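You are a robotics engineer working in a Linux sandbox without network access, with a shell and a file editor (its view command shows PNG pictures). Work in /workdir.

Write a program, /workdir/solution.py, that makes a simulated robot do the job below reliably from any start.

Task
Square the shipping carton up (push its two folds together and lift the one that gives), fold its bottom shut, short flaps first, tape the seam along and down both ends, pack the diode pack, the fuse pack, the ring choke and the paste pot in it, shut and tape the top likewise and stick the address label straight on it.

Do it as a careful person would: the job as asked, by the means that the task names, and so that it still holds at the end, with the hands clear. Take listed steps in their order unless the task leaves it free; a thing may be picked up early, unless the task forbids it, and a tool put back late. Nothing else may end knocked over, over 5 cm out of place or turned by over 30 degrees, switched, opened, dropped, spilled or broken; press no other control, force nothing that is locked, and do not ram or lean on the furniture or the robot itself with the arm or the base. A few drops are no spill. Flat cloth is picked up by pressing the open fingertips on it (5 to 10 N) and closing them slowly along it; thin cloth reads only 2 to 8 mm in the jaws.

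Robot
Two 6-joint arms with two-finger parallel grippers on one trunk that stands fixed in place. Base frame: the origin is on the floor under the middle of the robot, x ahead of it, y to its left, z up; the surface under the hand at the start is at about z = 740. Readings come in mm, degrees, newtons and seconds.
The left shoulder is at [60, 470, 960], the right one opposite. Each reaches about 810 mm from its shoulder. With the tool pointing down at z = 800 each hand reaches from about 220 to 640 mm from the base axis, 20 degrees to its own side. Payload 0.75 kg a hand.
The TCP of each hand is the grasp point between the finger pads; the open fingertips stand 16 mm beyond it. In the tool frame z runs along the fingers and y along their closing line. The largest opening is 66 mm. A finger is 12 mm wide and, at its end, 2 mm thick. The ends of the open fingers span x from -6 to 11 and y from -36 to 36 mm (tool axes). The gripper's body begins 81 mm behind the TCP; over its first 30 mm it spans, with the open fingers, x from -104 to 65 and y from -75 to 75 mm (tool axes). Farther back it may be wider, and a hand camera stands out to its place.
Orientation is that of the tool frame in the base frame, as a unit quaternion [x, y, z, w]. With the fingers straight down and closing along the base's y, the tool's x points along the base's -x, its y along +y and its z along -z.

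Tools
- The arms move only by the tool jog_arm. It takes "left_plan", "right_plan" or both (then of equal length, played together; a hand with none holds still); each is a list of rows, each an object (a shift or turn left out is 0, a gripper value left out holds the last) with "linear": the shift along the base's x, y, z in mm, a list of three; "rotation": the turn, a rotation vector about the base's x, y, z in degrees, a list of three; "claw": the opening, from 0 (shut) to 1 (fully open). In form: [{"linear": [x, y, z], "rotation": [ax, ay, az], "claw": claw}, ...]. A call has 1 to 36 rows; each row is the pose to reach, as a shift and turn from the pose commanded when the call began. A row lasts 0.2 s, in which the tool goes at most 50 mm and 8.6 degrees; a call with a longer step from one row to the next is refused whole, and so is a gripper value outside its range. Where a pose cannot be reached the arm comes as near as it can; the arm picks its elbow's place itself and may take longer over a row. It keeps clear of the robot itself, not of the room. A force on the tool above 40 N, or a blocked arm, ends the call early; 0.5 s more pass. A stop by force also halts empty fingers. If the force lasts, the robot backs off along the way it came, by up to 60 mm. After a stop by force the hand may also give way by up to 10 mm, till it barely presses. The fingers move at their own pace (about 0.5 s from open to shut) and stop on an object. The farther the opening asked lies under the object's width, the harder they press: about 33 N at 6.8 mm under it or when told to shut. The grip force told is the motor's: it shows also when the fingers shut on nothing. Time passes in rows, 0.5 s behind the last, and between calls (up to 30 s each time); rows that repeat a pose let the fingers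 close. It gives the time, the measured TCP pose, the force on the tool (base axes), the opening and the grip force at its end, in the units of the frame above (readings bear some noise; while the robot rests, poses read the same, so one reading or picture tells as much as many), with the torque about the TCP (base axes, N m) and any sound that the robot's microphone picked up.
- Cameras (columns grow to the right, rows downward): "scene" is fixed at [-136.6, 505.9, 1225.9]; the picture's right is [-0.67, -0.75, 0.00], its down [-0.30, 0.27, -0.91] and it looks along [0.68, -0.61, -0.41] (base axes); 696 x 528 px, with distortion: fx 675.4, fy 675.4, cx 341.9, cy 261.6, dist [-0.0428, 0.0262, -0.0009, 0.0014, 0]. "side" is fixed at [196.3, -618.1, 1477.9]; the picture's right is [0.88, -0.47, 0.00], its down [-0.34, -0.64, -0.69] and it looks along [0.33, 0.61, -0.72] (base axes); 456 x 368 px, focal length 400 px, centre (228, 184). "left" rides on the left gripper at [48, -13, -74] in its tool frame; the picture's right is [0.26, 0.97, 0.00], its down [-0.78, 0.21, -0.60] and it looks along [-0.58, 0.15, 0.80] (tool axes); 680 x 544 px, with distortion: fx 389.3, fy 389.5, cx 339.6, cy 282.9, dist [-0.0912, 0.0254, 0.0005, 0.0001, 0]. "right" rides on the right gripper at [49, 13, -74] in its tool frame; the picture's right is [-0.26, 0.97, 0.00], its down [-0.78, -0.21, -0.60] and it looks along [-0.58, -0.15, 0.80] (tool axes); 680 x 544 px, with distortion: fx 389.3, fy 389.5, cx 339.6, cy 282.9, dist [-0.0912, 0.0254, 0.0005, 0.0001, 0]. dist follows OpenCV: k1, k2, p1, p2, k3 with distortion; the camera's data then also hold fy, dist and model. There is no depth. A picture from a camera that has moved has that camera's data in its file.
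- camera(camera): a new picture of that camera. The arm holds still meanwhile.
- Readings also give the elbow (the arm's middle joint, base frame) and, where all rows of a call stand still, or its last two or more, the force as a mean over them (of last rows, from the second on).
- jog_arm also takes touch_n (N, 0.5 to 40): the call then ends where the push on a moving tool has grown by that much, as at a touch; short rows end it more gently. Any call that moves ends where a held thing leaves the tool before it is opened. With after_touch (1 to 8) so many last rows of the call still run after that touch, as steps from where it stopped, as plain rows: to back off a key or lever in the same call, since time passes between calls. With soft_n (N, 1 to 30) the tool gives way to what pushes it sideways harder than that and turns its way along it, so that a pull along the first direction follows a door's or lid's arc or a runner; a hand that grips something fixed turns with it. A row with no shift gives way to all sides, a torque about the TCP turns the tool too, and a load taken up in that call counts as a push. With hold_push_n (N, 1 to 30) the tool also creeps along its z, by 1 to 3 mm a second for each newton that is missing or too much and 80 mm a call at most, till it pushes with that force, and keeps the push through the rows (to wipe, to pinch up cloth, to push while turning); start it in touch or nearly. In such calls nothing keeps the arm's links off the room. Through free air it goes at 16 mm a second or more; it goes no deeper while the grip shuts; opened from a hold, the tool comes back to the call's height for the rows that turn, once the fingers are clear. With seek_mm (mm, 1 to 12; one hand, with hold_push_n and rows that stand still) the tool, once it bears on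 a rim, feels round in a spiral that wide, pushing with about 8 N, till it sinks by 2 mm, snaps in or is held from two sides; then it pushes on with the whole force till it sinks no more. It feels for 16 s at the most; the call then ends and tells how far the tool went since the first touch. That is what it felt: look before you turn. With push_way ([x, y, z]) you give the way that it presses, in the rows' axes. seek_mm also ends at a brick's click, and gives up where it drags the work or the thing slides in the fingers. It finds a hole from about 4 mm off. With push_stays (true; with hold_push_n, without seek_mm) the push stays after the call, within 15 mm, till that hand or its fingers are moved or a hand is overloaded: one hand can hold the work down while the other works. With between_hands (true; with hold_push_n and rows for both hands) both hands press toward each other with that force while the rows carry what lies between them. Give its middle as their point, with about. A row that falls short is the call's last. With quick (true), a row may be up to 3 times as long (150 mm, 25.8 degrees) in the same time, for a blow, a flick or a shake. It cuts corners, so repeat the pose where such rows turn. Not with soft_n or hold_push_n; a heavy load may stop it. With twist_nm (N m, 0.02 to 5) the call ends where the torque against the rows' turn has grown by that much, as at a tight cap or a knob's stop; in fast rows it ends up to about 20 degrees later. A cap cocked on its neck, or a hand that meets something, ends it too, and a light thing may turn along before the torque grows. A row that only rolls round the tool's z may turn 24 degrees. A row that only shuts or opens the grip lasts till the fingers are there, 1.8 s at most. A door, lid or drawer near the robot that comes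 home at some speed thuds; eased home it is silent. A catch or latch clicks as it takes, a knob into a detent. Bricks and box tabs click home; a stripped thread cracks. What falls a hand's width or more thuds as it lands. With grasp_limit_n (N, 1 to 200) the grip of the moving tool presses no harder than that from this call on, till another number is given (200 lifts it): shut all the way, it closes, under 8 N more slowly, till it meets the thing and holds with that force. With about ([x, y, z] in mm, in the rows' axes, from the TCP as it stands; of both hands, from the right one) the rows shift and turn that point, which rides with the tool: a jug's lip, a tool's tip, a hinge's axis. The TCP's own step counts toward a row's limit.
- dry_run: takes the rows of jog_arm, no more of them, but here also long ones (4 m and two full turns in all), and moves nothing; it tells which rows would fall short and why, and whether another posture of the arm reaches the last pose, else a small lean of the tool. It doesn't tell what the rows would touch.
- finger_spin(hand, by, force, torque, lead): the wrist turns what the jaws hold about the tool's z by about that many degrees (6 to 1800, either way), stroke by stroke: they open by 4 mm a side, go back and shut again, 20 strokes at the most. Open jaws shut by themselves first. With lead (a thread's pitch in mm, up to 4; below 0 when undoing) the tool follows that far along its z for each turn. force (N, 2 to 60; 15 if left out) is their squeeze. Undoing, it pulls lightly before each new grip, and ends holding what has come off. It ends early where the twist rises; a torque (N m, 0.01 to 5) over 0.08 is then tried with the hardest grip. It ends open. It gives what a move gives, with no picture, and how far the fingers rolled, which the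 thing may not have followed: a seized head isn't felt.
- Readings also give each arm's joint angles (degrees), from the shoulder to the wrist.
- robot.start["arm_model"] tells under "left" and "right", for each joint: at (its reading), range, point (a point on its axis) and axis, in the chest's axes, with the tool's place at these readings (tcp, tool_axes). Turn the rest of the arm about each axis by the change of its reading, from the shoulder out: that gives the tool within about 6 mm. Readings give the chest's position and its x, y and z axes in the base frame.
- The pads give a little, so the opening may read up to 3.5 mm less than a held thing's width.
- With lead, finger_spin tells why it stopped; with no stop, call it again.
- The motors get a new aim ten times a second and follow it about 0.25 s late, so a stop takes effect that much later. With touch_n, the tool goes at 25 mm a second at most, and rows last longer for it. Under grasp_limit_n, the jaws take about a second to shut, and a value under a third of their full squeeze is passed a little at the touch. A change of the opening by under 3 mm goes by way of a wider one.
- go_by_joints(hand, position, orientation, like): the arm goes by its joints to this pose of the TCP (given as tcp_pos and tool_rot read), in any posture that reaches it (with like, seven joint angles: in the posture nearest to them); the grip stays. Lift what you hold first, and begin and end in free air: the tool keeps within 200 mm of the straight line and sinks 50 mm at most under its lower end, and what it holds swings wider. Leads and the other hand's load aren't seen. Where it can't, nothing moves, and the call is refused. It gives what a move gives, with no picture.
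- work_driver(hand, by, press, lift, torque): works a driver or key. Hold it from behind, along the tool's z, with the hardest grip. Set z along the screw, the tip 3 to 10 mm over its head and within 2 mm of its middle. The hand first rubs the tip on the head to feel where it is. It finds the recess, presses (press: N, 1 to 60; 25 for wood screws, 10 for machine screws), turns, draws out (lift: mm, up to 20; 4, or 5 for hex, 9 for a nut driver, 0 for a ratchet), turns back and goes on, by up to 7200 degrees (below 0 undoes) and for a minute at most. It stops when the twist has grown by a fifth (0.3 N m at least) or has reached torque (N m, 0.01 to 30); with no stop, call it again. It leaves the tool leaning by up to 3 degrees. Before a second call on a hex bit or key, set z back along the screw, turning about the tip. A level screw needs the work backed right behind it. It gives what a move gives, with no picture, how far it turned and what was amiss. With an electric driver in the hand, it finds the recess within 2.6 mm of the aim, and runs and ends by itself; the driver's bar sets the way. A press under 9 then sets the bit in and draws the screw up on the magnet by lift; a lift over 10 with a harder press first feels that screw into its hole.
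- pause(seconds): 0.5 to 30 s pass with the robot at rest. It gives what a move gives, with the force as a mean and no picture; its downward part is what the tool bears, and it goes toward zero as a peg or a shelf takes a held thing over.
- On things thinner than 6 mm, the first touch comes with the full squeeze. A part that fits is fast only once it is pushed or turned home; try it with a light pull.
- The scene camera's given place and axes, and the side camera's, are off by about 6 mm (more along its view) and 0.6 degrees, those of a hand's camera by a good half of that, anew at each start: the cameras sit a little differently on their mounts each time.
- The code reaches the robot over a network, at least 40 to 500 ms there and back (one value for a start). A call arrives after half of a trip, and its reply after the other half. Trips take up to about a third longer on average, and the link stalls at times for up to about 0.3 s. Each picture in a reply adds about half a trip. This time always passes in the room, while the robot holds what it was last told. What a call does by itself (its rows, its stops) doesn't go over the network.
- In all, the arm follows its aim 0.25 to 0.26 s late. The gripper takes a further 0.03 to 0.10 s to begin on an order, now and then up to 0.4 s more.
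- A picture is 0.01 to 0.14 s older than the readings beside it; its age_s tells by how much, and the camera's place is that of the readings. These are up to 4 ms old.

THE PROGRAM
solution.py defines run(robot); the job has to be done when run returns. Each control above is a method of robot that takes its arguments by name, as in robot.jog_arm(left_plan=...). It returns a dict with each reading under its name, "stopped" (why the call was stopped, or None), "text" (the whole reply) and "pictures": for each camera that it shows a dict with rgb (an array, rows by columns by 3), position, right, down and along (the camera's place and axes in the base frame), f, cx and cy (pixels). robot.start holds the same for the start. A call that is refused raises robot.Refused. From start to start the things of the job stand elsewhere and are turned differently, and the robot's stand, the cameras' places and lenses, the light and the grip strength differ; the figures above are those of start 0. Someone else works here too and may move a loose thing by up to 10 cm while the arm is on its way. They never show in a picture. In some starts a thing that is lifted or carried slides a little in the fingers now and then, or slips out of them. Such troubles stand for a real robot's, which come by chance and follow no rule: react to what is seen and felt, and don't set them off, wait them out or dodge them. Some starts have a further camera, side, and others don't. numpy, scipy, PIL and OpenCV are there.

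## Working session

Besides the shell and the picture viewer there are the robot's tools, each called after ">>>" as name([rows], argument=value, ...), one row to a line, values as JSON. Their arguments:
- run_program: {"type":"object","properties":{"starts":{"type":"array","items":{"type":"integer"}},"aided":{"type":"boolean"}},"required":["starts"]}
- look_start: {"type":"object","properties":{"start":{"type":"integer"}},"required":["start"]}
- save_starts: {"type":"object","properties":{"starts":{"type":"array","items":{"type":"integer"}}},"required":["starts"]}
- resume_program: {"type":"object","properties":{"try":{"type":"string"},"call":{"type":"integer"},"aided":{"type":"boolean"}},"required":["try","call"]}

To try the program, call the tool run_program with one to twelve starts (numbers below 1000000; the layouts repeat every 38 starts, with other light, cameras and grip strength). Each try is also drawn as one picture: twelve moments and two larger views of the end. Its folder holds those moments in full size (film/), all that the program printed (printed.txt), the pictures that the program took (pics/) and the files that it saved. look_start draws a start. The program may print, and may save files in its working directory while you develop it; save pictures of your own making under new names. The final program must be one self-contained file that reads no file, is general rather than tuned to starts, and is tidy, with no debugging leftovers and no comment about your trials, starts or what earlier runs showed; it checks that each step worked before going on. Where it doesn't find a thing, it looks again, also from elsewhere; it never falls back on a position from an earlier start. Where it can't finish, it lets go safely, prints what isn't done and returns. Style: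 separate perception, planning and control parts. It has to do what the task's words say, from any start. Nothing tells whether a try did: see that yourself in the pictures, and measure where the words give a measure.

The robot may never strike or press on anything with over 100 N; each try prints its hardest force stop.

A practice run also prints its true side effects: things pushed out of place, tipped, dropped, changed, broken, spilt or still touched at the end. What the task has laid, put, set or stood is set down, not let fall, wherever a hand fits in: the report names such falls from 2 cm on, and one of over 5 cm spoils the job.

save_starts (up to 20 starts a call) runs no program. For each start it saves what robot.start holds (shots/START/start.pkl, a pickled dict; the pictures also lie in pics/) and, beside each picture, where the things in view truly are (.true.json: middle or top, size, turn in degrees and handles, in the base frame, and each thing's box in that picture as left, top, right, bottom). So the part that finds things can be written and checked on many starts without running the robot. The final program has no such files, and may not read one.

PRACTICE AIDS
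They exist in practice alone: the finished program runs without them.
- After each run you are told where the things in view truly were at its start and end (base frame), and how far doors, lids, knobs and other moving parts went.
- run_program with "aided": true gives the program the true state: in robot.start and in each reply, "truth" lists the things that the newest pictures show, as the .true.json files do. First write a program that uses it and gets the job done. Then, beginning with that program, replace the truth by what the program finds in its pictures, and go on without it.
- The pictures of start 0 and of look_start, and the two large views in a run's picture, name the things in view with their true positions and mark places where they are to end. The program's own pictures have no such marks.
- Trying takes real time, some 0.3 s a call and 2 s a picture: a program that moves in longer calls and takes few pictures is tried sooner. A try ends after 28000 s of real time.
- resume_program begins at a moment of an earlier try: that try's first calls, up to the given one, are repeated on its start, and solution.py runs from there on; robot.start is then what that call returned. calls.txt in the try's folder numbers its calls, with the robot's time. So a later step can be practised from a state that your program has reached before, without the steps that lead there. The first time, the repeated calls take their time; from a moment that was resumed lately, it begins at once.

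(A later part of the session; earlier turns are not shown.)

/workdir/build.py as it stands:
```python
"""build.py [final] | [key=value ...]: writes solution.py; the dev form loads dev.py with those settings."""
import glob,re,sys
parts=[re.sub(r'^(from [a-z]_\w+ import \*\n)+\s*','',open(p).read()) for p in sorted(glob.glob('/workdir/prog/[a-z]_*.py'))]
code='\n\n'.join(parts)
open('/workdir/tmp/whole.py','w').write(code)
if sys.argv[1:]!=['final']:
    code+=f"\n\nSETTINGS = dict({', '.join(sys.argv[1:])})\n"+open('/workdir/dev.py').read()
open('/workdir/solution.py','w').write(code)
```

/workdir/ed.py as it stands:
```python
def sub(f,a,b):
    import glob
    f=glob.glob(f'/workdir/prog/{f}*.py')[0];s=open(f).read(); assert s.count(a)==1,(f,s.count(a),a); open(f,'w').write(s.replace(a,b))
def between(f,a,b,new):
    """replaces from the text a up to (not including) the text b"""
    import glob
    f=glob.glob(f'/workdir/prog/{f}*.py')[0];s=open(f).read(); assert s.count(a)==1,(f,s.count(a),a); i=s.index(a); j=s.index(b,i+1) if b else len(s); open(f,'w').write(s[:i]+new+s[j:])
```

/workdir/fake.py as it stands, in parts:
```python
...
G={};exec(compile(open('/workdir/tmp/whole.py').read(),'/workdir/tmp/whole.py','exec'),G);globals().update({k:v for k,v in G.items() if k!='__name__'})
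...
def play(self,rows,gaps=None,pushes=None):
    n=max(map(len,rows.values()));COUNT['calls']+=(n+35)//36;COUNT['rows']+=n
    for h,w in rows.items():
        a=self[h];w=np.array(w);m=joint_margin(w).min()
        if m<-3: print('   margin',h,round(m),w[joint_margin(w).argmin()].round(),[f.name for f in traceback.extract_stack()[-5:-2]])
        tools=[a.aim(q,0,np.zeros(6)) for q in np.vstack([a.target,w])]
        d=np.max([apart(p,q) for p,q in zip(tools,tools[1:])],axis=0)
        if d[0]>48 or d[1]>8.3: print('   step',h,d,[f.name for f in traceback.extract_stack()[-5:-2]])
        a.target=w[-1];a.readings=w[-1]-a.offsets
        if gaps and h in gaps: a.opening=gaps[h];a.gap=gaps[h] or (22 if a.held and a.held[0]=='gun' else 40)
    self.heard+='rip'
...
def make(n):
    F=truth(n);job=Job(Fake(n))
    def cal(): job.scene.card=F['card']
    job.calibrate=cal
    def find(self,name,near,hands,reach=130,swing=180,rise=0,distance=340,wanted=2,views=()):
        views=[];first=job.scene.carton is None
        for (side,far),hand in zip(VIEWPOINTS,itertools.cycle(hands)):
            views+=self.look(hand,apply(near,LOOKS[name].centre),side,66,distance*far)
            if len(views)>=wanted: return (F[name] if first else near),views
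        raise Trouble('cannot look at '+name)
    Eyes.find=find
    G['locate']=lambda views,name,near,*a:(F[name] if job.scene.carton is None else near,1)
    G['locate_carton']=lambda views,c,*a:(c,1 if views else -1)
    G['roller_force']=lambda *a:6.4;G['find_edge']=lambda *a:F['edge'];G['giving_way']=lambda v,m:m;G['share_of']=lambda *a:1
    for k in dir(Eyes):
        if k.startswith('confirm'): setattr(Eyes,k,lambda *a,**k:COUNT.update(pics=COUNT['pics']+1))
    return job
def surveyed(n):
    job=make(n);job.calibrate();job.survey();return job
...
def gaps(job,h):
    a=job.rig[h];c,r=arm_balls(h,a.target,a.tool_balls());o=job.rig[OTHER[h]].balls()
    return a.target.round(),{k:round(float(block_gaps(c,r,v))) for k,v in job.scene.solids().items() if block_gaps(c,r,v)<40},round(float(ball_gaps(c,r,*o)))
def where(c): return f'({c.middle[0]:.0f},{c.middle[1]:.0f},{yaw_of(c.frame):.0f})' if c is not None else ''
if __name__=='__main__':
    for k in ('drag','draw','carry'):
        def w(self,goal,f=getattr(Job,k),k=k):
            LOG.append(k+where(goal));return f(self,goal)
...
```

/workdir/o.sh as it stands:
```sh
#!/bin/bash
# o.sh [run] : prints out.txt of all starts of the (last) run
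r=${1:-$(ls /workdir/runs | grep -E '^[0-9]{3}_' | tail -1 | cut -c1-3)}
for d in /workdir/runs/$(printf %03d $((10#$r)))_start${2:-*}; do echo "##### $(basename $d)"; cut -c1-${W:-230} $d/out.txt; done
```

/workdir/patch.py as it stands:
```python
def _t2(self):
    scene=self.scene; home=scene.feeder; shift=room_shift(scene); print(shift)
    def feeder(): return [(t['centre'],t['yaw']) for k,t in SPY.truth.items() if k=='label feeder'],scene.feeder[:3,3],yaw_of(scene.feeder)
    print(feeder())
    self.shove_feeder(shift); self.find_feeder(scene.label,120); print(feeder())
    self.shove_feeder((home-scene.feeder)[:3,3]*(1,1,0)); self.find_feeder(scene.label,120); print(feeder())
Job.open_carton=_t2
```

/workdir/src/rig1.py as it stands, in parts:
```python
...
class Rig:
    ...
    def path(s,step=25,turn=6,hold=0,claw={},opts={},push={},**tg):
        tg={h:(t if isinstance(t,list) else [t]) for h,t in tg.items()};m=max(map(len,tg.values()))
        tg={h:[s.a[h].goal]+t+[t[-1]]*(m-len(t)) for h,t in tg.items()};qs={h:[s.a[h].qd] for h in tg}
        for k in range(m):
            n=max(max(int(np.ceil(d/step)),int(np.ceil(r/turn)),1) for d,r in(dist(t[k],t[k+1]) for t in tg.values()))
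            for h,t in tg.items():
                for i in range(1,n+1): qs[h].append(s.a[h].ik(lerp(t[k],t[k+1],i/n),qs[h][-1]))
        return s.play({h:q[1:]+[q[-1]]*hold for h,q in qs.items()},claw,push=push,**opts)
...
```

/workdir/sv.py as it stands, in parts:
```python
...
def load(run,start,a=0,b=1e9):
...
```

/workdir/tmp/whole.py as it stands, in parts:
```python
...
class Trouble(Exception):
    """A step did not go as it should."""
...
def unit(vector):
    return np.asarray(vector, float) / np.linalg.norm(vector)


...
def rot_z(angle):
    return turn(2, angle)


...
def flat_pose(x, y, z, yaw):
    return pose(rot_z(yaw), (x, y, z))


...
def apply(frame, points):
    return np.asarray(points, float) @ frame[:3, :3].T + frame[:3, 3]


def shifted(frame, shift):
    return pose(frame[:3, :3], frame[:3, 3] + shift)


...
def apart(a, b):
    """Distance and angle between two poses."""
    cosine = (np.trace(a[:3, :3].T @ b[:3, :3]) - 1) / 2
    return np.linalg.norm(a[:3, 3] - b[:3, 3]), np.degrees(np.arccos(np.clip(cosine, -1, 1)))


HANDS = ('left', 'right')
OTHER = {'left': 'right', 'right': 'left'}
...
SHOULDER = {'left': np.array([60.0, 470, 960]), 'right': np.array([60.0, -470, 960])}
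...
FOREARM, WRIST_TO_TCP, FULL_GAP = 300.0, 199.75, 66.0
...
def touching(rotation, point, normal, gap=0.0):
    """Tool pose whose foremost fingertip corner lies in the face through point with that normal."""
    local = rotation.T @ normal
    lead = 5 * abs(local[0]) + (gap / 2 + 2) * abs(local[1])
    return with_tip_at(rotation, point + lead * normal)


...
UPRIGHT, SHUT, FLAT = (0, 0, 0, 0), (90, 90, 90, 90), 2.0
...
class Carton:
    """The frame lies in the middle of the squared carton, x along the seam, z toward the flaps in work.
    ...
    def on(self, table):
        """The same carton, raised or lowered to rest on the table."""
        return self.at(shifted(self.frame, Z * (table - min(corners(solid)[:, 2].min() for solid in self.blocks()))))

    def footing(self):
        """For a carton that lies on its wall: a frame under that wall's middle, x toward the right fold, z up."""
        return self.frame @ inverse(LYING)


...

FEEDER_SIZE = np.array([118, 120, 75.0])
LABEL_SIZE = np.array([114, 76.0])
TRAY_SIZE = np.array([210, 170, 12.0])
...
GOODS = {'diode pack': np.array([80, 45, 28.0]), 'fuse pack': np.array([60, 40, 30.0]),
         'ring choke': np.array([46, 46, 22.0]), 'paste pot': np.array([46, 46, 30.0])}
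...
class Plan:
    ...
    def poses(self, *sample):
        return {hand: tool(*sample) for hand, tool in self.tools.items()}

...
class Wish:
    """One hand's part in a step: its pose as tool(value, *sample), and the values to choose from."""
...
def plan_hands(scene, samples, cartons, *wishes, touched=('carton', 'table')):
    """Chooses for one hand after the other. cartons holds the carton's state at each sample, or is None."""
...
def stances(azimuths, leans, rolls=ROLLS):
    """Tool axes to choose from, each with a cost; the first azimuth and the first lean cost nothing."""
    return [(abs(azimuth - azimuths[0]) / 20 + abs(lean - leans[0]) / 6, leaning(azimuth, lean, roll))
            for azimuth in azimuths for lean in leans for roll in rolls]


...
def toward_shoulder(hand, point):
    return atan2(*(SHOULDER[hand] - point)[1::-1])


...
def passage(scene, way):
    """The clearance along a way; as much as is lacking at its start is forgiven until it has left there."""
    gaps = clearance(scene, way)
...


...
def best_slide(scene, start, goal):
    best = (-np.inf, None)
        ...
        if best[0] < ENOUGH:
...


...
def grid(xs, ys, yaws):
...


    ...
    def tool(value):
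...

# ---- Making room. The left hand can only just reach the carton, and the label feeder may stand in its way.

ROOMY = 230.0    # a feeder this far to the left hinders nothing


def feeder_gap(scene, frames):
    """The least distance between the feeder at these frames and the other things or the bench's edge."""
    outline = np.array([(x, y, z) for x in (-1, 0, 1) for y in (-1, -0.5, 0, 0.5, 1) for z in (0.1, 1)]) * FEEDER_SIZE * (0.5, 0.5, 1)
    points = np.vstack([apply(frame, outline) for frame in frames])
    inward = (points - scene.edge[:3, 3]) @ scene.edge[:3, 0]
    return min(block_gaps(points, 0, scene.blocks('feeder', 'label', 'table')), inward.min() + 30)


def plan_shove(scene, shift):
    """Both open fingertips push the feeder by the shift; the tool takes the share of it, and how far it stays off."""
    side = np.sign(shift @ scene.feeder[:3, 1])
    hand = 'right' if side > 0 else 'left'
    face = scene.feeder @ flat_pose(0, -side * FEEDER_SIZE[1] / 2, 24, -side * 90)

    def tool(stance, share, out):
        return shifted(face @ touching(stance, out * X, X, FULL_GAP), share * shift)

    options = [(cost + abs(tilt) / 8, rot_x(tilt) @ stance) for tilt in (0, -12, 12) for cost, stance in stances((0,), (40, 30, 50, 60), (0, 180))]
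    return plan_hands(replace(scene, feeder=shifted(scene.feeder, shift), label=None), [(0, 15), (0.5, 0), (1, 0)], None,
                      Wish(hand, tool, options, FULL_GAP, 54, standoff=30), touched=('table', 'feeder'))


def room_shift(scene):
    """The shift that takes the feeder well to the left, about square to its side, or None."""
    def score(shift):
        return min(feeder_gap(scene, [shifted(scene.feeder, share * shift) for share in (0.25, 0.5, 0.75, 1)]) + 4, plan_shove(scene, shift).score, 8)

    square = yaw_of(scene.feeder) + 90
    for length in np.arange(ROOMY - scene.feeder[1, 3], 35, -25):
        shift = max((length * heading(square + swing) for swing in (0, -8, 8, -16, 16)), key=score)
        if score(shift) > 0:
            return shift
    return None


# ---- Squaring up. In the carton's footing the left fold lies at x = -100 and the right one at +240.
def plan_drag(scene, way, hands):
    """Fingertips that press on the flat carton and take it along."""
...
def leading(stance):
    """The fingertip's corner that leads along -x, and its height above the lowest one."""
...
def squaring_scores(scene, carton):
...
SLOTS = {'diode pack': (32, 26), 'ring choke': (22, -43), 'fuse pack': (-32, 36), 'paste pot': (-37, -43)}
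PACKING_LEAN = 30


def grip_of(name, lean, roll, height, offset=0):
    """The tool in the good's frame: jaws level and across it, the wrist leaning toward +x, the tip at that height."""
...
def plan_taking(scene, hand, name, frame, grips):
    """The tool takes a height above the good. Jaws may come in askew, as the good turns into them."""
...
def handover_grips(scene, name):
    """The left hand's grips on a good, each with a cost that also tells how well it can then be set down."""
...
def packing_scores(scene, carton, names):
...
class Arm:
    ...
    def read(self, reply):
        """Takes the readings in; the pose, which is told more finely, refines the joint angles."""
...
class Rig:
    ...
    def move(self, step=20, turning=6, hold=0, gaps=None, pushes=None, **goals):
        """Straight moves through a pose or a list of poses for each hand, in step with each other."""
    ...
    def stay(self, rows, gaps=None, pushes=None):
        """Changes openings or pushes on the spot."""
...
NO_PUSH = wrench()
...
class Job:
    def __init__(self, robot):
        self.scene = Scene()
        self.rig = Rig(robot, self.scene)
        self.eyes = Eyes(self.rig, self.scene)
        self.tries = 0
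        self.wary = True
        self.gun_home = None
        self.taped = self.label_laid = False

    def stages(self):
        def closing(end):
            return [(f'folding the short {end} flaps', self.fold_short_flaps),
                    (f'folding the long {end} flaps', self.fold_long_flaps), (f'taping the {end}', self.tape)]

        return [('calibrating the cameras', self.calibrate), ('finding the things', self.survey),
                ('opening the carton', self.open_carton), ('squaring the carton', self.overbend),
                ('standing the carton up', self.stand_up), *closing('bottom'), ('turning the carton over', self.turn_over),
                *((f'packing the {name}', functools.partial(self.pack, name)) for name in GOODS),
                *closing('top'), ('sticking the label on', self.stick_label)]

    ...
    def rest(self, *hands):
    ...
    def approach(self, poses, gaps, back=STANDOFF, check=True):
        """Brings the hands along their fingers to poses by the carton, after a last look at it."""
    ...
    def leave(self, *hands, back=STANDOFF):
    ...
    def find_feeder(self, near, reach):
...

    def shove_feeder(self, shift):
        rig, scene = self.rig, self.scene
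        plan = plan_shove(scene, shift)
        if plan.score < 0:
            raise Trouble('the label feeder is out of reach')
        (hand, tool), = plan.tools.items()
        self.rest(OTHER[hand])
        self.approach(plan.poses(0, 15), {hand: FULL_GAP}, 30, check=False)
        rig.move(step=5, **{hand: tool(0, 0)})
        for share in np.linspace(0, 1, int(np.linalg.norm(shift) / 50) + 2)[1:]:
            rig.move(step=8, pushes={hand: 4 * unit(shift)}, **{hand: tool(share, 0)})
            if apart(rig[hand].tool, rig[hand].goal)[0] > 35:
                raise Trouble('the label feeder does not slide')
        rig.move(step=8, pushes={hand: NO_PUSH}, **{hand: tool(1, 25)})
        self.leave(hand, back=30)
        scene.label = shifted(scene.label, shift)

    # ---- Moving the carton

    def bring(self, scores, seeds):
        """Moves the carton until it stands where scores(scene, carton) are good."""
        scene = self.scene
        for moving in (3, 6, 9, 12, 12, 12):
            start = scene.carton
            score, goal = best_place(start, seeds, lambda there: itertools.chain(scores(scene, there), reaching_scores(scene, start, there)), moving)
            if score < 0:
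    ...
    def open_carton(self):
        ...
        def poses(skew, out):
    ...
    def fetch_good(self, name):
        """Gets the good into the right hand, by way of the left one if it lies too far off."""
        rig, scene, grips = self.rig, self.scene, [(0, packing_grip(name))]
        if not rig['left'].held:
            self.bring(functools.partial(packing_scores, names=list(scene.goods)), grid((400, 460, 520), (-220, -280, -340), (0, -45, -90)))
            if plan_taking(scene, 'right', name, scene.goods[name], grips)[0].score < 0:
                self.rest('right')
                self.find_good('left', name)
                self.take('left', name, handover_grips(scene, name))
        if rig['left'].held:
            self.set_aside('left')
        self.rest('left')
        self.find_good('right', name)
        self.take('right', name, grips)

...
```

>>> run_program(starts=[22,16], aided=true)

```text
start 22: the program ran to its end; ended at 215 s after 80 calls; force stops 0; side effects: none; picture: runs/069_start22/film.png
truly, at the start (base frame, mm): shipping carton middle [459.0, -131.0, 742.0], turned -106.0 degrees; diode pack middle [608.0, 157.0, 759.0], turned -90.0 degrees; shipping carton inside top [421.0, -120.0, 813.0], turned -106.0 degrees; fuse pack middle [608.0, 60.0, 760.0], turned -90.0 degrees; ring choke middle [532.0, 160.0, 756.0], turned -90.0 degrees; paste pot middle [532.0, 65.0, 760.0], turned -90.0 degrees; address label middle [348.0, 103.0, 815.0], turned -101.0 degrees; label feeder middle [373.0, 98.0, 777.0], turned -101.0 degrees; shipping carton back bottom flap middle [343.0, -244.0, 751.0], turned to 0.0 degrees (shut 90.0, open 0.0); shipping carton back wall middle [421.0, -266.0, 751.0], turned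 to 178.0 degrees (shut 90.0, open 0.0); shipping carton right bottom flap middle [339.0, -274.0, 744.0], turned to -0.0 degrees (shut 90.0, open 0.0); shipping carton front bottom flap middle [381.0, -109.0, 742.0], turned to 0.0 degrees (shut 90.0, open 0.0); shipping carton left bottom flap middle [392.0, -81.0, 748.0], turned to 0.0 degrees (shut 90.0, open 0.0); shipping carton left wall middle [467.0, -102.0, 748.0], turned to 2.0 degrees (shut 90.0, open 0.0); shipping carton back top flap middle [500.0, -287.0, 751.0], turned to 0.0 degrees (shut 90.0, open 0.0); shipping carton front top flap middle [537.0, -153.0, 742.0], turned to 0.0 degrees (shut 90.0, open 0.0)
truly, at the end (base frame, mm): shipping carton middle [459.0, -131.0, 742.0], turned -106.0 degrees; diode pack middle [608.0, 157.0, 759.0], turned -90.0 degrees; shipping carton inside top [421.0, -120.0, 813.0], turned -106.0 degrees; fuse pack middle [608.0, 60.0, 760.0], turned -90.0 degrees; ring choke middle [532.0, 160.0, 756.0], turned -90.0 degrees; paste pot middle [532.0, 65.0, 760.0], turned -90.0 degrees; address label middle [342.0, 125.0, 815.0], turned -102.0 degrees; label feeder middle [368.0, 120.0, 777.0], turned -102.0 degrees; shipping carton right bottom flap middle [339.0, -274.0, 744.0], turned to -0.0 degrees (shut 90.0, open 0.0); shipping carton right wall middle [413.0, -295.0, 744.0], turned to 2.0 degrees (shut 90.0, open 0.0); shipping carton back bottom flap middle [343.0, -244.0, 751.0], turned to 0.0 degrees (shut 90.0, open 0.0); shipping carton back wall middle [421.0, -266.0, 751.0], turned to 178.0 degrees (shut 90.0, open 0.0); shipping carton right top flap middle [488.0, -315.0, 744.0], turned to -0.0 degrees (shut 90.0, open 0.0); shipping carton back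 top flap middle [500.0, -287.0, 751.0], turned to 0.0 degrees (shut 90.0, open 0.0); shipping carton left bottom flap middle [392.0, -81.0, 748.0], turned to 0.0 degrees (shut 90.0, open 0.0); red tape gun middle [494.0, -534.0, 769.0], turned -6.0 degrees
truly, parts that move: shipping carton back bottom flap turns from 90 (shut) to 0 (open) degrees: 0 at the start, 0 to 0 on the way, 0 at the end; shipping carton back wall turns from 90 (shut) to 0 (open) degrees: 178 at the start, 178 to 178 on the way, 178 at the end; shipping carton right bottom flap turns from 90 (shut) to 0 (open) degrees: -0 at the start, -0 to -0 on the way, -0 at the end; shipping carton front bottom flap turns from 90 (shut) to 0 (open) degrees: 0 at the start, 0 to 0 on the way, 0 at the end; shipping carton left bottom flap turns from 90 (shut) to 0 (open) degrees: 0 at the start, 0 to 0 on the way, 0 at the end; shipping carton left wall turns from 90 (shut) to 0 (open) degrees: 2 at the start, 2 to 2 on the way, 2 at the end; shipping carton back top flap turns from 90 (shut) to 0 (open) degrees: 0 at the start, 0 to 0 on the way, 0 at the end; shipping carton front top flap turns from 90 (shut) to 0 (open) degrees: 0 at the start, 0 to 0 on the way, 0 at the end

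start 16: the program ran to its end; ended at 216 s after 83 calls; force stops 0; side effects: none; picture: runs/069_start16/film.png
truly, at the start (base frame, mm): shipping carton middle [497.0, -196.0, 742.0], turned -110.0 degrees; diode pack middle [552.0, 144.0, 759.0], turned 15.0 degrees; shipping carton inside top [459.0, -182.0, 813.0], turned -110.0 degrees; fuse pack middle [645.0, 169.0, 760.0], turned 15.0 degrees; ring choke middle [568.0, 69.0, 756.0], turned 15.0 degrees; paste pot middle [660.0, 94.0, 760.0], turned 15.0 degrees; address label middle [364.0, 50.0, 815.0], turned -90.0 degrees; shipping carton left bottom flap middle [434.0, -141.0, 748.0], turned to 0.0 degrees (shut 90.0, open 0.0); shipping carton front bottom flap middle [420.0, -168.0, 742.0], turned to 0.0 degrees (shut 90.0, open 0.0); shipping carton back bottom flap middle [373.0, -300.0, 751.0], turned to 0.0 degrees (shut 90.0, open 0.0); shipping carton left wall middle [507.0, -168.0, 748.0], turned to 2.0 degrees (shut 90.0, open 0.0); shipping carton right bottom flap middle [366.0, -330.0, 744.0], turned to -0.0 degrees (shut 90.0, open 0.0); shipping carton back wall middle [449.0, -327.0, 751.0], turned to 178.0 degrees (shut 90.0, open 0.0); label feeder middle [390.0, 50.0, 777.0], turned -90.0 degrees; shipping carton right wall middle [439.0, -356.0, 744.0], turned to 2.0 degrees (shut 90.0, open 0.0); shipping carton left top flap middle [580.0, -194.0, 748.0], turned to 0.0 degrees (shut 90.0, open 0.0)
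truly, at the end (base frame, mm): shipping carton middle [497.0, -196.0, 742.0], turned -110.0 degrees; diode pack middle [552.0, 144.0, 759.0], turned 15.0 degrees; shipping carton inside top [459.0, -182.0, 813.0], turned -110.0 degrees; fuse pack middle [645.0, 169.0, 760.0], turned 15.0 degrees; ring choke middle [568.0, 69.0, 756.0], turned 15.0 degrees; paste pot middle [660.0, 94.0, 760.0], turned 15.0 degrees; address label middle [366.0, 63.0, 815.0], turned -89.0 degrees; label feeder middle [392.0, 63.0, 777.0], turned -89.0 degrees; shipping carton right bottom flap middle [366.0, -330.0, 744.0], turned to -0.0 degrees (shut 90.0, open 0.0); shipping carton back bottom flap middle [373.0, -300.0, 751.0], turned to 0.0 degrees (shut 90.0, open 0.0); shipping carton right wall middle [439.0, -356.0, 744.0], turned to 2.0 degrees (shut 90.0, open 0.0); shipping carton back wall middle [449.0, -327.0, 751.0], turned to 178.0 degrees (shut 90.0, open 0.0); shipping carton right top flap middle [512.0, -382.0, 744.0], turned to -0.0 degrees (shut 90.0, open 0.0); shipping carton back top flap middle [526.0, -355.0, 751.0], turned to 0.0 degrees (shut 90.0, open 0.0); shipping carton left bottom flap middle [434.0, -141.0, 748.0], turned to 0.0 degrees (shut 90.0, open 0.0); shipping carton front bottom flap middle [420.0, -168.0, 742.0], turned to 0.0 degrees (shut 90.0, open 0.0)
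truly, parts that move: shipping carton left bottom flap turns from 90 (shut) to 0 (open) degrees: 0 at the start, 0 to 0 on the way, 0 at the end; shipping carton front bottom flap turns from 90 (shut) to 0 (open) degrees: 0 at the start, 0 to 0 on the way, 0 at the end; shipping carton back bottom flap turns from 90 (shut) to 0 (open) degrees: 0 at the start, 0 to 0 on the way, 0 at the end; shipping carton left wall turns from 90 (shut) to 0 (open) degrees: 2 at the start, 2 to 2 on the way, 2 at the end; shipping carton right bottom flap turns from 90 (shut) to 0 (open) degrees: -0 at the start, -0 to -0 on the way, -0 at the end; shipping carton back wall turns from 90 (shut) to 0 (open) degrees: 178 at the start, 178 to 178 on the way, 178 at the end; shipping carton right wall turns from 90 (shut) to 0 (open) degrees: 2 at the start, 2 to 2 on the way, 2 at the end; shipping carton left top flap turns from 90 (shut) to 0 (open) degrees: 0 at the start, 0 to 0 on the way, 0 at the end
```

```bash
cd /workdir && ./o.sh 69 22; ./o.sh 69 16; grep shove runs/069_start22/trace.txt | cut -c1-150
```

```text
##### 069_start22
== 0 calibrating the cameras call 0 t0 real 0
== 1 finding the things call 36 t113 real 156
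== 2 opening the carton call 52 t0 real 207
[-12.9 128.4   0. ]
([([373.0, 98.0, 777.0], -101.0)], array([376.7, 101. , 740.2]), np.float64(-10.25))
([([387.0, 210.0, 777.0], -103.0)], array([389.4, 214. , 739.7]), np.float64(-13.000000000000002))
([([368.0, 120.0, 777.0], -102.0)], array([371.4, 123.2, 739.3]), np.float64(-11.500000000000002))
== end call 80 t0 real 287 cpu 20
##### 069_start16
== 0 calibrating the cameras call 0 t0 real 0
== 1 finding the things call 36 t110 real 160
== 2 opening the carton call 53 t0 real 214
[-50.1 172.    0. ]
([([390.0, 50.0, 777.0], -90.0)], array([392.7,  50.9, 740.2]), np.float64(0.24999999999999992))
([([391.0, 205.0, 777.0], -91.0)], array([391.7, 206.5, 741.6]), np.float64(-0.5000000000000002))
([([392.0, 63.0, 777.0], -89.0)], array([395. ,  64.1, 738.6]), np.float64(1.4999999999999998))
== end call 83 t0 real 303 cpu 19
53 t161 shove_feeder>rest>travel |l [325 372 1000] e[-1 0 3] F[7 -3 1] g66.1/0 bw=178 rw=2 c[ 459 -131  742]y-106t0 
54 t168 shove_feeder>approach>travel |r [358  3 784] e[-1 1 1] F[2 1 3] g65.9/0 lw=2 c[ 459 -131  742]y-106t0 
55 t169 shove_feeder>approach>move |r [363 25 764] e[0 1 0] F[-4 -8 6] g65.9/0 lw=2 c[ 459 -131  742]y-106t0 
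56 t170 shove_feeder>move |r [368 39 765] e[2 0 0] F[-7 -8 5] g65.9/0 lw=2 c[ 459 -131  742]y-106t0 
57 t172 shove_feeder>move |r [376 68 762] e[15 -13 -2] F[-9 -27 12] g65.9/0 lw=2 c[ 459 -131  742]y-106t0 
58 t174 shove_feeder>move |r [379 109 762] e[22 -16 -2] F[-11 -29 15] g65.9/0 lw=2 c[ 459 -131  742]y-106t0 
59 t176 shove_feeder>move |r [380 151 763] e[27 -16 -2] F[-8 -25 10] g65.9/0 lw=2 c[ 459 -131  742]y-106t0 
60 t178 shove_feeder>move |r [349 141 759] e[1 -1 -5] F[ 7 12 -11] g65.9/0 lw=2 c[ 459 -131  742]y-106t0 
61 t179 shove_feeder>leave>move |r [346 118 779] e[2 -1 -5] F[6 11 -9] g65.9/0 lw=2 c[ 459 -131  742]y-106t0 
66 t190 shove_feeder>rest>travel |r [328 -371 1000] e[2 1 2] F[8 3 2] g65.9/0 bw=178 rw=2 c[ 459 -131  742]y-106t0 
67 t195 shove_feeder>approach>travel |l [409 310 786] e[-2 0 0] F[0 0 4] g66.1/0 bw=178 rw=2 c[ 459 -131  742]y-106t0 
68 t196 shove_feeder>approach>move |l [405 292 763] e[-2 1 0] F[1 0 4] g66.1/0 bw=178 rw=2 c[ 459 -131  742]y-106t0 
69 t198 shove_feeder>approach>settle |l [409 290 764] e[2 -1 0] F[-6 2 4] g66.1/0 bw=178 rw=2 c[ 459 -131  742]y-106t0 
70 t199 shove_feeder>approach>settle |l [407 291 764] e[-1 0 0] F[2 0 2] g66.1/0 bw=178 rw=2 c[ 459 -131  742]y-106t0 
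71 t200 shove_feeder>move |l [402 277 762] e[-2 1 -1] F[8 0 -5] g66.1/0 bw=178 rw=2 c[ 459 -131  742]y-106t0 
72 t202 shove_feeder>move |l [410 255 764] e[10 16 0] F[-2 12 3] g66.1/0 bw=178 rw=2 c[ 459 -131  742]y-106t0 
73 t203 shove_feeder>move |l [407 218 761] e[11 17 -2] F[-4 14 4] g66.1/0 bw=178 rw=2 c[ 459 -131  742]y-106t0 
74 t205 shove_feeder>move |l [406 182 761] e[14 18 -3] F[-4 17 4] g66.1/0 lw=2 c[ 459 -131  742]y-106t0 
75 t206 shove_feeder>move |l [395 188 764] e[-2 1 0] F[7 -3 -8] g66.1/0 lw=2 c[ 459 -131  742]y-106t0 
76 t208 shove_feeder>leave>move |l [400 206 786] e[-1 0 -1] F[7 -3 -7] g66.1/0 lw=2 c[ 459 -131  742]y-106t0 
```

```bash
cd /workdir && rm patch.py && python - <<'E'
from ed import *
between('f_','    def shove_feeder(self, shift):','    # ---- Moving the carton','''    # ---- Making room

    def shove_feeder(self, shift):
        rig, scene = self.rig, self.scene
        plan = plan_shove(scene, shift)
        if plan.score < 0:
            raise Trouble('the label feeder is out of reach')
        (hand, tool), = plan.tools.items()
        self.rest(OTHER[hand])
        self.approach(plan.poses(0, 15), {hand: FULL_GAP}, 30, check=False)
        rig.move(step=5, **{hand: tool(0, 0)})
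        rig.stay(3, pushes={hand: FEEDER_DRAG * unit(shift)})
        label, feeder = scene.label, scene.feeder
        for share in np.linspace(0, 1, int(np.linalg.norm(shift) / 50) + 2)[1:]:
            rig.move(step=8, **{hand: tool(share, 0)})
            if apart(rig[hand].tool, rig[hand].goal)[0] > 35:
                raise Trouble('the label feeder does not slide')
            scene.label, scene.feeder = shifted(label, share * shift), shifted(feeder, share * shift)
        rig.move(step=8, pushes={hand: NO_PUSH}, **{hand: tool(1, 25)})
        self.leave(hand, back=30)
        self.rest('right')
        self.find_feeder(scene.label, 120)

    def make_room(self):
        """Slides the label feeder aside if it stands in the left hand's way."""
        if self.feeder_home is None:
            self.feeder_home = self.scene.feeder
        else:
            self.find_feeder(self.scene.label, 120)
        shift = room_shift(self.scene)
        if shift is not None:
            self.shove_feeder(shift)

    def restore_feeder(self):
        scene, home = self.scene, self.feeder_home
        if apart(scene.feeder, home)[0] < 20:
            return
        self.bring(lambda scene, carton: packing_scores(replace(scene, feeder=home), carton, GOODS), PACKING_PLACES)
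        self.find_feeder(scene.label, 120)
        for _ in range(3):
            shift = (home - scene.feeder)[:3, 3] * (1, 1, 0)
            if abs(shift @ scene.feeder[:3, 1]) > 12:
                self.shove_feeder(shift)
        distance, angle = apart(scene.feeder, home)
        if distance > 42 or angle > 25:
            raise Trouble('the label feeder is not back in its place')

''')
sub('f_',"self.gun_home = None\n        self.taped","self.gun_home = self.feeder_home = None\n        self.taped")
sub('f_',"""                ('opening the carton', self.open_carton), (""","""                ('making room', self.make_room), ('opening the carton', self.open_carton), (""")
sub('f_',"""('turning the carton over', self.turn_over),
""","""('turning the carton over', self.turn_over),
                ('putting the label feeder back', self.restore_feeder),
""")
sub('f_',"grid((400, 460, 520), (-220, -280, -340), (0, -45, -90))","PACKING_PLACES")
sub('d_s',"PACKING_LEAN = 30\n","PACKING_LEAN = 30\nPACKING_PLACES = grid((400, 460, 520), (-220, -280, -340), (0, -45, -90))\n")
sub('d_s',"ROOMY - scene.feeder[1, 3], 35, -25)","ROOMY - scene.feeder[1, 3], 40, -20)")
sub('b_',"FEEDER_SIZE = np.array([118, 120, 75.0])\n","FEEDER_SIZE, FEEDER_DRAG = np.array([118, 120, 75.0]), 12.0\n")
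E
python - <<'E'
import re
s=open('/workdir/fake.py').read()
s=s.replace("a.gap=gaps[h] or (22","a.gap=gaps[h] or (22")
s=s.replace("    G['roller_force']=","    G['wedge_depth']=lambda *a:0\n    G['roller_force']=")
s=s.replace("for k in ('drag','draw','carry'):\n        def w","_sh=Job.shove_feeder\n    Job.shove_feeder=lambda self,sh:(LOG.append(f'shove{sh[:2].round()}'),_sh(self,sh))\n    for k in ('drag','draw','carry'):\n        def w")
open('/workdir/fake.py','w').write(s)
E
python build.py final; export nobuild=1; (timeout 560 python fake.py 22 15 5 3 > tmp/f1.txt 2>&1 &  timeout 560 python fake.py 16 24 11 10 > tmp/f2.txt 2>&1; wait); cat tmp/f1.txt tmp/f2.txt | cut -c1-600
```

```text
22 FAIL 12 packing the fuse pack ['[0:0s]', '[1:0s]', 'shove[-12. 131.]', '[2:0s]', 'drag(440,-186,-96)', '[3:9s]', '[4:2s]', 'draw(392,-156,-90)', '[5:15s]', '[6:1s]', 'draw(408,-134,0)', '[7:5s]', '[8:3s]', 'carry(408,-134,0)', 'carry(408,-134,-180)', '[9:13s]', 'draw(412,-232,0)', 'shove[  12. -131.]', '[10:3s]', '[11:3s]'] (Trouble('the fuse pack is out of reach'), ['pack', 'fetch_good', 'take'])
15 FAIL 11 packing the diode pack ['[0:0s]', '[1:0s]', 'shove[  4. 239.]', '[2:0s]', 'drag(486,-186,-90)', '[3:12s]', '[4:1s]', 'draw(392,-156,-90)', '[5:18s]', '[6:1s]', 'draw(396,-122,0)', '[7:4s]', '[8:3s]', 'carry(396,-122,0)', 'carry(396,-122,-180)', '[9:8s]', 'draw(508,-184,0)', 'shove[  -4. -239.]', '[10:3s]'] (Trouble('the diode pack is out of reach'), ['pack', 'fetch_good', 'take'])
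5 FAIL 12 packing the fuse pack ['[0:0s]', '[1:0s]', 'shove[-53. 130.]', '[2:0s]', 'drag(462,-150,-100)', 'drag(462,-150,-100)', '[3:13s]', '[4:1s]', 'draw(430,-96,-100)', '[5:17s]', '[6:1s]', 'draw(444,-132,-5)', '[7:7s]', '[8:3s]', 'carry(444,-132,-5)', 'carry(444,-132,175)', '[9:17s]', 'draw(448,-268,-5)', 'shove[  53. -130.]', '[10:4s]', '[11:3s]'] (Trouble('the fuse pack is out of reach'), ['pack', 'fetch_good', 'take'])
3 ok [0:0s] [1:0s] shove[ 3. 76.] [2:1s] drag(500,-114,-95) drag(500,-114,-95) drag(500,-114,-95) drag(500,-114,-95) [3:32s] [4:1s] draw(392,-48,-95) [5:13s] [6:1s] draw(408,-134,0) [7:5s] [8:2s] carry(408,-134,0) carry(408,-134,-180) [9:13s] draw(412,-280,0) shove[ -3. -76.] [10:2s] [11:2s] [12:2s] [13:2s] [14:2s] draw(406,-168,-50) [15:9s] draw(408,-120,0) [16:4s] [17:2s] carry(406,-94,-10) [18:6s] {'calls': 516, 'rows': 5013, 'pics': 116} 98s
16 FAIL 14 packing the paste pot ['[0:0s]', '[1:1s]', 'shove[-50. 173.]', '[2:1s]', 'drag(438,-186,-100)', 'drag(438,-186,-100)', '[3:21s]', '[4:2s]', 'draw(392,-156,-90)', '[5:16s]', '[6:1s]', 'draw(408,-134,-0)', '[7:6s]', '[8:3s]', 'carry(408,-134,-0)', 'carry(408,-134,180)', '[9:9s]', 'draw(412,-304,0)', 'shove[  50. -173.]', '[10:3s]', '[11:3s]', '[12:3s]', '[13:2s]'] (Trouble('the paste pot is out of reach'), ['pack', 'fetch_good', 'take'])
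24 FAIL 18 sticking the label on ['[0:0s]', '[1:1s]', 'shove[-89. 147.]', '[2:1s]', 'drag(462,-150,-90)', '[3:11s]', '[4:1s]', 'draw(392,-156,-90)', '[5:15s]', '[6:1s]', 'draw(396,-122,0)', '[7:3s]', '[8:3s]', 'carry(396,-122,0)', 'carry(396,-122,-180)', '[9:8s]', 'draw(460,-184,0)', 'shove[  89. -147.]', '[10:2s]', '[11:2s]', '[12:3s]', '[13:3s]', '[14:2s]', 'draw(456,-132,-60)', '[15:11s]', 'draw(408,-120,0)', '[16:5s]', '[17:3s]'] (Trouble('there is no room for the carton'), ['stick_label', 'bring'])
11 ok [0:0s] [1:0s] shove[-12.  71.] [2:1s] drag(450,-150,-90) [3:11s] [4:1s] draw(392,-156,-90) [5:17s] [6:1s] draw(408,-134,0) [7:5s] [8:2s] carry(408,-134,0) carry(408,-134,180) [9:14s] draw(412,-280,0) shove[ 12. -71.] [10:1s] [11:2s] [12:2s] [13:1s] [14:1s] draw(406,-168,-50) [15:9s] draw(408,-120,0) [16:3s] [17:2s] carry(380,-70,0) [18:8s] {'calls': 483, 'rows': 4688, 'pics': 107} 81s
10 FAIL 3 opening the carton ['[0:0s]', '[1:0s]', '[2:0s]', 'drag(450,-102,-90)', 'drag(450,-102,-95)', 'drag(438,-126,-110)', 'drag(438,-126,-110)', 'drag(438,-126,-110)', 'drag(438,-126,-110)'] (Trouble('the carton does not go where it is led'), ['open_carton', 'bring'])
```

```bash
cd /workdir && grep -A1 "  drag" runs/0[5-6]*/out.txt | cut -c1-220 | head -20; grep -n "WRIST_TO_TCP\|JOINT_LOW\|JOINT_HIGH" prog/a_geometry.py | head -4; grep "drag>" runs/054_start0/trace.txt | cut -c1-200 | head -20
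```

```text
runs/051_start0/out.txt:52   drag [ 474. -126.] -90
runs/051_start0/out.txt-65   see mine[474 -56 739]y-90 sk2 up[0 0 0 0] -> mine[472 -65 739]y-88 sk2 up[0 0 0 0] | true lw=2 c[469 -73 742]y-88t0
--
runs/051_start27/out.txt:52   drag [ 388. -210.] -110
runs/051_start27/out.txt-67   see mine[ 412 -144  737]y-110 sk2 up[0 0 0 0] -> mine[ 409 -141  737]y-103 sk2 up[0 0 0 0] | true lw=2 c[ 412 -138  742]y-103t0
--
runs/052_start0/out.txt:52   drag [ 474. -126.] -90
runs/052_start0/out.txt-73   see mine[474 -56 740]y-90 sk2 up[0 0 0 0] -> mine[476 -48 740]y-92 sk3 up[0 0 0 0] | true lw=2 c[473 -57 742]y-92t0
--
runs/052_start27/out.txt:52   drag [ 388. -210.] -110
runs/052_start27/out.txt-73   see mine[ 412 -144  741]y-110 sk2 up[0 0 0 0] -> mine[ 414 -140  741]y-107 sk2 up[0 0 0 0] | true lw=2 c[ 416 -138  742]y-107t0
148:FOREARM, WRIST_TO_TCP, FULL_GAP = 300.0, 199.75, 66.0
149:JOINT_LOW = np.array([-175, -104, 2, -175, 0, -175.0])    # the wrist is kept on one side of its singularity
150:JOINT_HIGH = np.array([175, 70, 178, 175, 126, 175.0])
167:    return pose(rotations[5], wrist + WRIST_TO_TCP * rotations[5][:, 2])
```

```bash
cd /workdir && cat > tmp/t2.py <<'E'
import sys,os;sys.path.insert(0,'/workdir');os.environ['nobuild']='1'
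from fake import *
_d=Job.drag
def drag(self,goal):
    s=self.scene;_,way=best_slide(s,s.carton,goal)
    print('  drag',where(s.carton),'->',where(goal),[(round(plan_drag(s,way[:c],HANDS).score),round(plan_drag(s,way[:c],('right',)).score),round(passage(s,way[:c]))) for c in (7,5,3)], [round(x) for x in squaring_scores(s,s.carton)])
    _d(self,goal)
Job.drag=drag
for n in map(int,sys.argv[1:]):
    job=surveyed(n);s=job.scene;job.make_room();print(n,s.feeder[:3,3],s.gun[:3,3])
    try: job.open_carton()
    except Trouble as e: print(e)
E
(python tmp/t2.py 10 5 > tmp/f1.txt 2>&1 &  python tmp/t2.py 3 16 > tmp/f2.txt 2>&1; wait); cat tmp/f1.txt tmp/f2.txt | cut -c1-600
```

```text
10 [386.2 240.3 740. ] [ 676.6 -456.4  769. ]
  drag (452,-77,-160) -> (450,-102,-90) [(-19, 15, 6), (-19, 15, 1), (-18, 15, 4)] [-5, -109, 2, -21]
  drag (450,-102,-160) -> (450,-102,-95) [(-25, 19, 8), (-25, 19, 8), (-25, 19, 6)] [-5, -109, 9, -15]
  drag (450,-102,-160) -> (438,-126,-110) [(-17, 19, 11), (-19, 19, 8), (-15, 19, 11)] [-5, -109, 9, -15]
  drag (438,-126,-160) -> (438,-126,-110) [(-109, 20, 8), (-19, 20, 8), (-16, 20, 15)] [-5, -109, 8, 0]
  drag (438,-126,-160) -> (438,-126,-110) [(-109, 20, 8), (-19, 20, 8), (-16, 20, 15)] [-5, -109, 8, 0]
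  drag (438,-126,-160) -> (438,-126,-110) [(-109, 20, 8), (-19, 20, 8), (-16, 20, 15)] [-5, -109, 8, 0]
the carton does not go where it is led
5 [365.3 219.8 740. ] [ 680.2 -598.5  769. ]
  drag (476,-231,-112) -> (462,-150,-100) [(-18, 20, 12), (-18, 20, 12), (-19, 20, 12)] [11, -109, 2, 14]
  drag (467,-177,-112) -> (462,-150,-100) [(0, 20, 12), (0, 20, 10), (0, 20, 6)] [2, -22, 9, 14]
3 [385.4 230.  740. ] [ 597.4 -604.8  769. ]
  drag (436,-218,-126) -> (500,-114,-95) [(-16, 15, 12), (-16, 18, 12), (-16, 18, 12)] [8, -109, 4, 16]
  drag (457,-183,-126) -> (500,-114,-95) [(-14, 15, 17), (-12, 19, 17), (-12, 20, 17)] [17, -109, 6, 16]
  drag (472,-160,-126) -> (500,-114,-95) [(-14, 15, 12), (-11, 17, 12), (0, 20, 9)] [4, -109, 6, 16]
  drag (481,-145,-116) -> (500,-114,-95) [(0, 15, 12), (0, 16, 12), (0, 18, 12)] [9, -25, 4, 16]
16 [340.4 223.  740. ] [ 631.6 -627.5  769. ]
  drag (473,-262,-110) -> (438,-186,-100) [(-109, 19, 37), (-109, 19, 40), (-19, 19, 40)] [40, -109, 0, 13]
  drag (438,-186,-110) -> (438,-186,-100) [(2, 20, 26), (2, 20, 26), (2, 20, 26)] [25, 0, 9, 13]
```

```bash
cd /workdir && python - <<'E'
from ed import *
between('d_s','def plan_drag(scene, way, hands):','def leading(stance):','''def plan_drag(scene, way, hands):
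    """Fingertips that press on the flat carton and take it along; two of them stand well apart, so as to turn it."""
    def distance(hand, spot):
        return max(np.linalg.norm((apply(carton.footing(), spot) - SHOULDER[hand])[:2]) for carton in (way[0], way[-1]))

    def wish(hand, spots):
        def tool(value, carton):
            return touching(value[0], apply(carton.footing(), value[1]), Z)

        options = [(cost + max(distance(hand, spot) - 520, 0) / 25, (rot_z(toward_shoulder(hand, apply(way[0].footing(), spot))) @ stance, spot))
                   for spot in spots for cost, stance in stances((0, -30, 30), (15, 30, 42, 52), (-180, -90, 0, 90))]
        return Wish(hand, tool, options)

    spots = np.array([(along, across, 10) for along in (-75, 0, 75, 150, 215) for across in (-80, 0, 80)], float)
    nearest = min(spots, key=lambda spot: distance('left', spot))
    wishes = {('right',): [wish('right', [spots[7]])],
              HANDS: [wish('left', [nearest]), wish('right', spots[np.linalg.norm(spots - nearest, axis=1) > 190])]}
    return plan_hands(scene, [(carton,) for carton in way[::2]], None, *wishes[hands])


''')
E
python build.py final; (python tmp/t2.py 10 5 > tmp/f1.txt 2>&1 &  python tmp/t2.py 3 16 > tmp/f2.txt 2>&1; wait); cat tmp/f1.txt tmp/f2.txt | cut -c1-600
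python - <<'E'
import pickle
L=pickle.load(open('/workdir/tmp/layouts.pkl','rb'))
for n in range(38):
    T=L[n];f=lambda k:(f"{T[k]['centre'][0]:.0f},{T[k]['centre'][1]:.0f},{T[k]['yaw']:.0f}" if k in T else '-')
    print(n,'c',f('c'),'feeder',f('label feeder'),'gun',f('red tape gun'),'tray',f('goods tray'),'dp',f('diode pack'),'fp',f('fuse pack'))
E
```

```text
10 [386.2 240.3 740. ] [ 676.6 -456.4  769. ]
  drag (452,-77,-160) -> (450,-102,-90) [(5, 19, 6), (7, 19, 1), (13, 19, 4)] [-5, -109, 2, -21]
5 [365.3 219.8 740. ] [ 680.2 -598.5  769. ]
  drag (476,-231,-112) -> (462,-150,-100) [(1, 18, 12), (1, 18, 12), (1, 18, 12)] [11, -109, 2, 14]
3 [385.4 230.  740. ] [ 597.4 -604.8  769. ]
  drag (436,-218,-126) -> (500,-114,-95) [(1, 15, 12), (1, 17, 12), (1, 17, 12)] [8, -109, 4, 16]
16 [340.4 223.  740. ] [ 631.6 -627.5  769. ]
  drag (473,-262,-110) -> (438,-186,-100) [(0, 18, 37), (0, 18, 40), (0, 18, 40)] [40, -109, 0, 13]
0 c 476,-103,-80 feeder 370,213,-93 gun 466,-466,15 tray 560,200,-83 dp 593,246,-83 fp 604,150,-83
1 c 465,-10,-76 feeder 357,206,-91 gun - tray 565,260,-83 dp 597,307,-83 fp 609,210,-83
2 c 407,-47,-84 feeder 366,182,-99 gun - tray - dp 514,213,87 fp 519,310,87
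3 c 477,-161,-126 feeder 383,153,-108 gun 472,-522,-15 tray 647,192,179 dp 688,153,179 fp 591,155,179
4 c 447,-115,-86 feeder 348,170,-84 gun - tray 520,165,-90 dp 558,207,-90 fp 558,110,-90
5 c 502,-166,-112 feeder 418,90,-84 gun 548,-527,-10 tray 611,149,-86 dp 646,193,-86 fp 653,96,-86
6 c 537,-134,-103 feeder 379,95,-79 gun 529,-580,-3 tray 571,119,-95 dp 612,157,-95 fp 604,61,-95
7 c 467,-67,-88 feeder 369,219,-92 gun - tray 605,257,100 dp 575,209,100 fp 558,305,100
8 c 478,-12,-83 feeder 382,238,-88 gun - tray 566,296,-81 dp 597,344,-81 fp 612,248,-81
9 c 477,-53,-90 feeder 378,259,-92 gun 527,-470,0 tray 572,210,-2 dp 532,250,-2 fp 629,246,-2
10 c 518,-53,-160 feeder 386,240,-76 gun 527,-471,24 tray 570,215,-90 dp 608,257,-90 fp 608,160,-90
11 c 450,-51,-82 feeder 456,138,-96 gun 497,-439,15 tray 641,250,98 dp 609,203,98 fp 596,299,98
12 c 466,-124,-104 feeder 363,133,-88 gun 522,-571,20 tray 570,115,-90 dp 608,157,-90 fp 608,60,-90
13 c 528,-190,-93 feeder 375,84,-72 gun 514,-581,-12 tray 598,132,165 dp 629,85,165 fp 535,109,165
14 c 471,-92,-98 feeder 376,207,-83 gun - tray 564,198,-90 dp 602,240,-90 fp 602,143,-90
15 c 412,-207,-96 feeder 356,-9,-107 gun 449,-523,9 tray 580,103,-160 dp 632,81,-160 fp 541,48,-160
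16 c 497,-196,-110 feeder 390,50,-90 gun 489,-580,0 tray 602,118,15 dp 552,144,15 fp 645,169,15
17 c 501,-147,-95 feeder 400,110,-95 gun 476,-456,-7 tray 570,165,-90 dp 608,207,-90 fp 608,110,-90
18 c 465,-71,-81 feeder 368,156,-90 gun - tray - dp 621,198,100 fp 604,293,100
19 c 492,-42,-90 feeder 379,155,-82 gun 484,-403,22 tray 570,215,-90 dp 608,257,-90 fp 608,160,-90
20 c 455,-115,-90 feeder 390,150,-90 gun 489,-480,0 tray 619,193,161 dp 646,143,161 fp 555,175,161
21 c 458,-82,-81 feeder 383,195,-76 gun - tray 589,156,180 dp 631,118,180 fp 534,118,180
22 c 459,-131,-106 feeder 373,98,-101 gun 494,-534,-6 tray 570,115,-90 dp 608,157,-90 fp 608,60,-90
23 c 488,-82,-78 feeder 423,133,-95 gun 485,-441,4 tray 646,189,-2 dp 605,228,-2 fp 702,225,-2
24 c 459,-164,-104 feeder 383,59,-67 gun 421,-485,15 tray 589,133,175 dp 628,91,175 fp 531,100,175
25 c 455,-60,-87 feeder 374,149,-93 gun - tray - dp 538,130,94 fp 532,227,94
26 c 451,-78,-68 feeder 388,236,-102 gun - tray 581,251,178 dp 622,212,178 fp 525,215,178
27 c 388,-102,-59 feeder 353,149,-76 gun 452,-496,19 tray 585,190,-86 dp 620,235,-86 fp 627,138,-86
28 c 430,-131,-82 feeder 399,98,-96 gun - tray - dp 564,170,82 fp 577,266,82
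29 c 477,-68,-77 feeder 383,140,-115 gun - tray 570,165,-90 dp 608,207,-90 fp 608,110,-90
30 c 393,-150,-76 feeder 364,121,-114 gun - tray - dp 541,217,-8 fp 637,204,-8
31 c 397,-101,-93 feeder 340,200,-90 gun - tray - dp 513,246,2 fp 610,249,2
32 c 432,-132,-101 feeder 386,126,-89 gun - tray 570,115,-90 dp 608,157,-90 fp 608,60,-90
33 c 458,-36,-75 feeder 384,207,-65 gun - tray - dp 608,257,-90 fp 608,160,-90
34 c 498,-49,-99 feeder 386,221,-61 gun 496,-417,-16 tray 620,253,-170 dp 668,223,-170 fp 573,206,-170
35 c 383,-111,-97 feeder - gun - tray - dp 640,234,-96 fp 631,137,-96
36 c 405,-115,-90 feeder 340,150,-90 gun - tray - dp 558,207,-90 fp 558,110,-90
37 c 405,-115,-90 feeder 340,150,-90 gun - tray 520,165,-90 dp 558,207,-90 fp 558,110,-90
```

```bash
cd /workdir && cat > tmp/t3.py <<'E'
import sys,os;sys.path.insert(0,'/workdir');os.environ['nobuild']='1'
from fake import *
for n in map(int,sys.argv[1:]):
    job=surveyed(n);s=job.scene;home=copy=(s.feeder,s.label);sh=room_shift(s)
    s.carton=Carton(flat_pose(430,-290,0,0),down=SHUT).on(740)
    out=f'{n}'
    for shift in (0*X,sh):
        if shift is None: continue
        t=replace(s,feeder=shifted(home[0],shift),label=shifted(home[1],shift),goods=dict(s.goods));out+=' |'
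        for name in GOODS:
            g=handover_grips(t,name);p,grip=plan_taking(t,'left',name,t.goods[name],g)
            allg=[(0,grip_of(name,lean,roll,4 if name=='ring choke' else 8)) for lean in (18,26,34,42,50,58) for roll in (0,180)]
            q,_=plan_taking(t,'left',name,t.goods[name],allg)
            out+=f' {name[:2]}:{len(g)}g {p.score:.0f}/{q.score:.0f}';t.goods.pop(name)
    print(out)
E
(python tmp/t3.py 22 15 5 16 12 6 17 > tmp/f1.txt 2>&1 &  python tmp/t3.py 3 13 24 23 21 20 29 > tmp/f2.txt 2>&1; wait); cat tmp/f1.txt tmp/f2.txt | cut -c1-600
```

```text
22 | di:7g 1/2 fu:7g -12/-12 ri:7g 18/20 pa:7g 12/13 | di:10g 1/2 fu:10g -12/-12 ri:9g 19/20 pa:10g 12/13
15 | di:0g -99/-12 fu:0g -99/0 ri:0g -99/13 pa:0g -99/20 | di:10g -12/-12 fu:10g 0/0 ri:9g 12/13 pa:10g 19/19
5 | di:5g 0/0 fu:5g -14/-14 ri:5g 17/19 pa:5g 7/12 | di:10g 0/0 fu:10g -14/-14 ri:9g 18/19 pa:10g 11/13
16 | di:2g 1/12 fu:2g 1/3 ri:2g 1/10 pa:2g -11/0 | di:10g 12/12 fu:10g 2/3 ri:9g 9/10 pa:10g 0/0
12 | di:9g 1/2 fu:9g -12/-12 ri:8g 19/20 pa:9g 12/13 | di:10g 1/2 fu:10g -12/-12 ri:9g 19/20 pa:10g 12/13
6 | di:7g 0/0 fu:7g -12/-12 ri:7g 18/19 pa:7g 11/13 | di:10g 0/0 fu:10g -12/-12 ri:9g 19/19 pa:10g 13/15
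17 | di:7g 4/5 fu:7g 0/0 ri:7g 20/20 pa:7g 10/13 | di:10g 4/5 fu:10g 0/0 ri:9g 20/20 pa:10g 17/18
3 | di:10g 0/0 fu:10g 9/10 ri:9g 3/5 pa:10g 17/18 | di:10g 0/0 fu:10g 9/10 ri:9g 3/5 pa:10g 18/18
13 | di:6g 0/3 fu:6g 9/11 ri:5g 3/7 pa:6g 17/19 | di:10g 1/3 fu:10g 11/11 ri:9g 5/7 pa:10g 19/19
24 | di:4g 0/1 fu:4g 7/10 ri:4g 5/10 pa:4g 20/20 | di:10g 0/1 fu:10g 10/10 ri:9g 9/10 pa:10g 20/20
23 | di:9g 12/12 fu:9g 2/4 ri:8g 11/12 pa:9g -11/-11 | di:10g 12/12 fu:10g 2/4 ri:9g 11/12 pa:10g -11/-11
21 | di:10g 1/3 fu:10g 10/10 ri:9g 11/12 pa:10g 20/20
20 | di:10g 5/6 fu:10g 10/10 ri:8g 6/8 pa:10g 20/20 | di:10g 5/6 fu:10g 11/11 ri:9g 6/8 pa:10g 20/20
29 | di:9g 4/5 fu:10g 0/0 ri:8g 20/20 pa:10g 13/14 | di:10g 4/5 fu:10g 0/0 ri:9g 12/12 pa:10g 16/17
```

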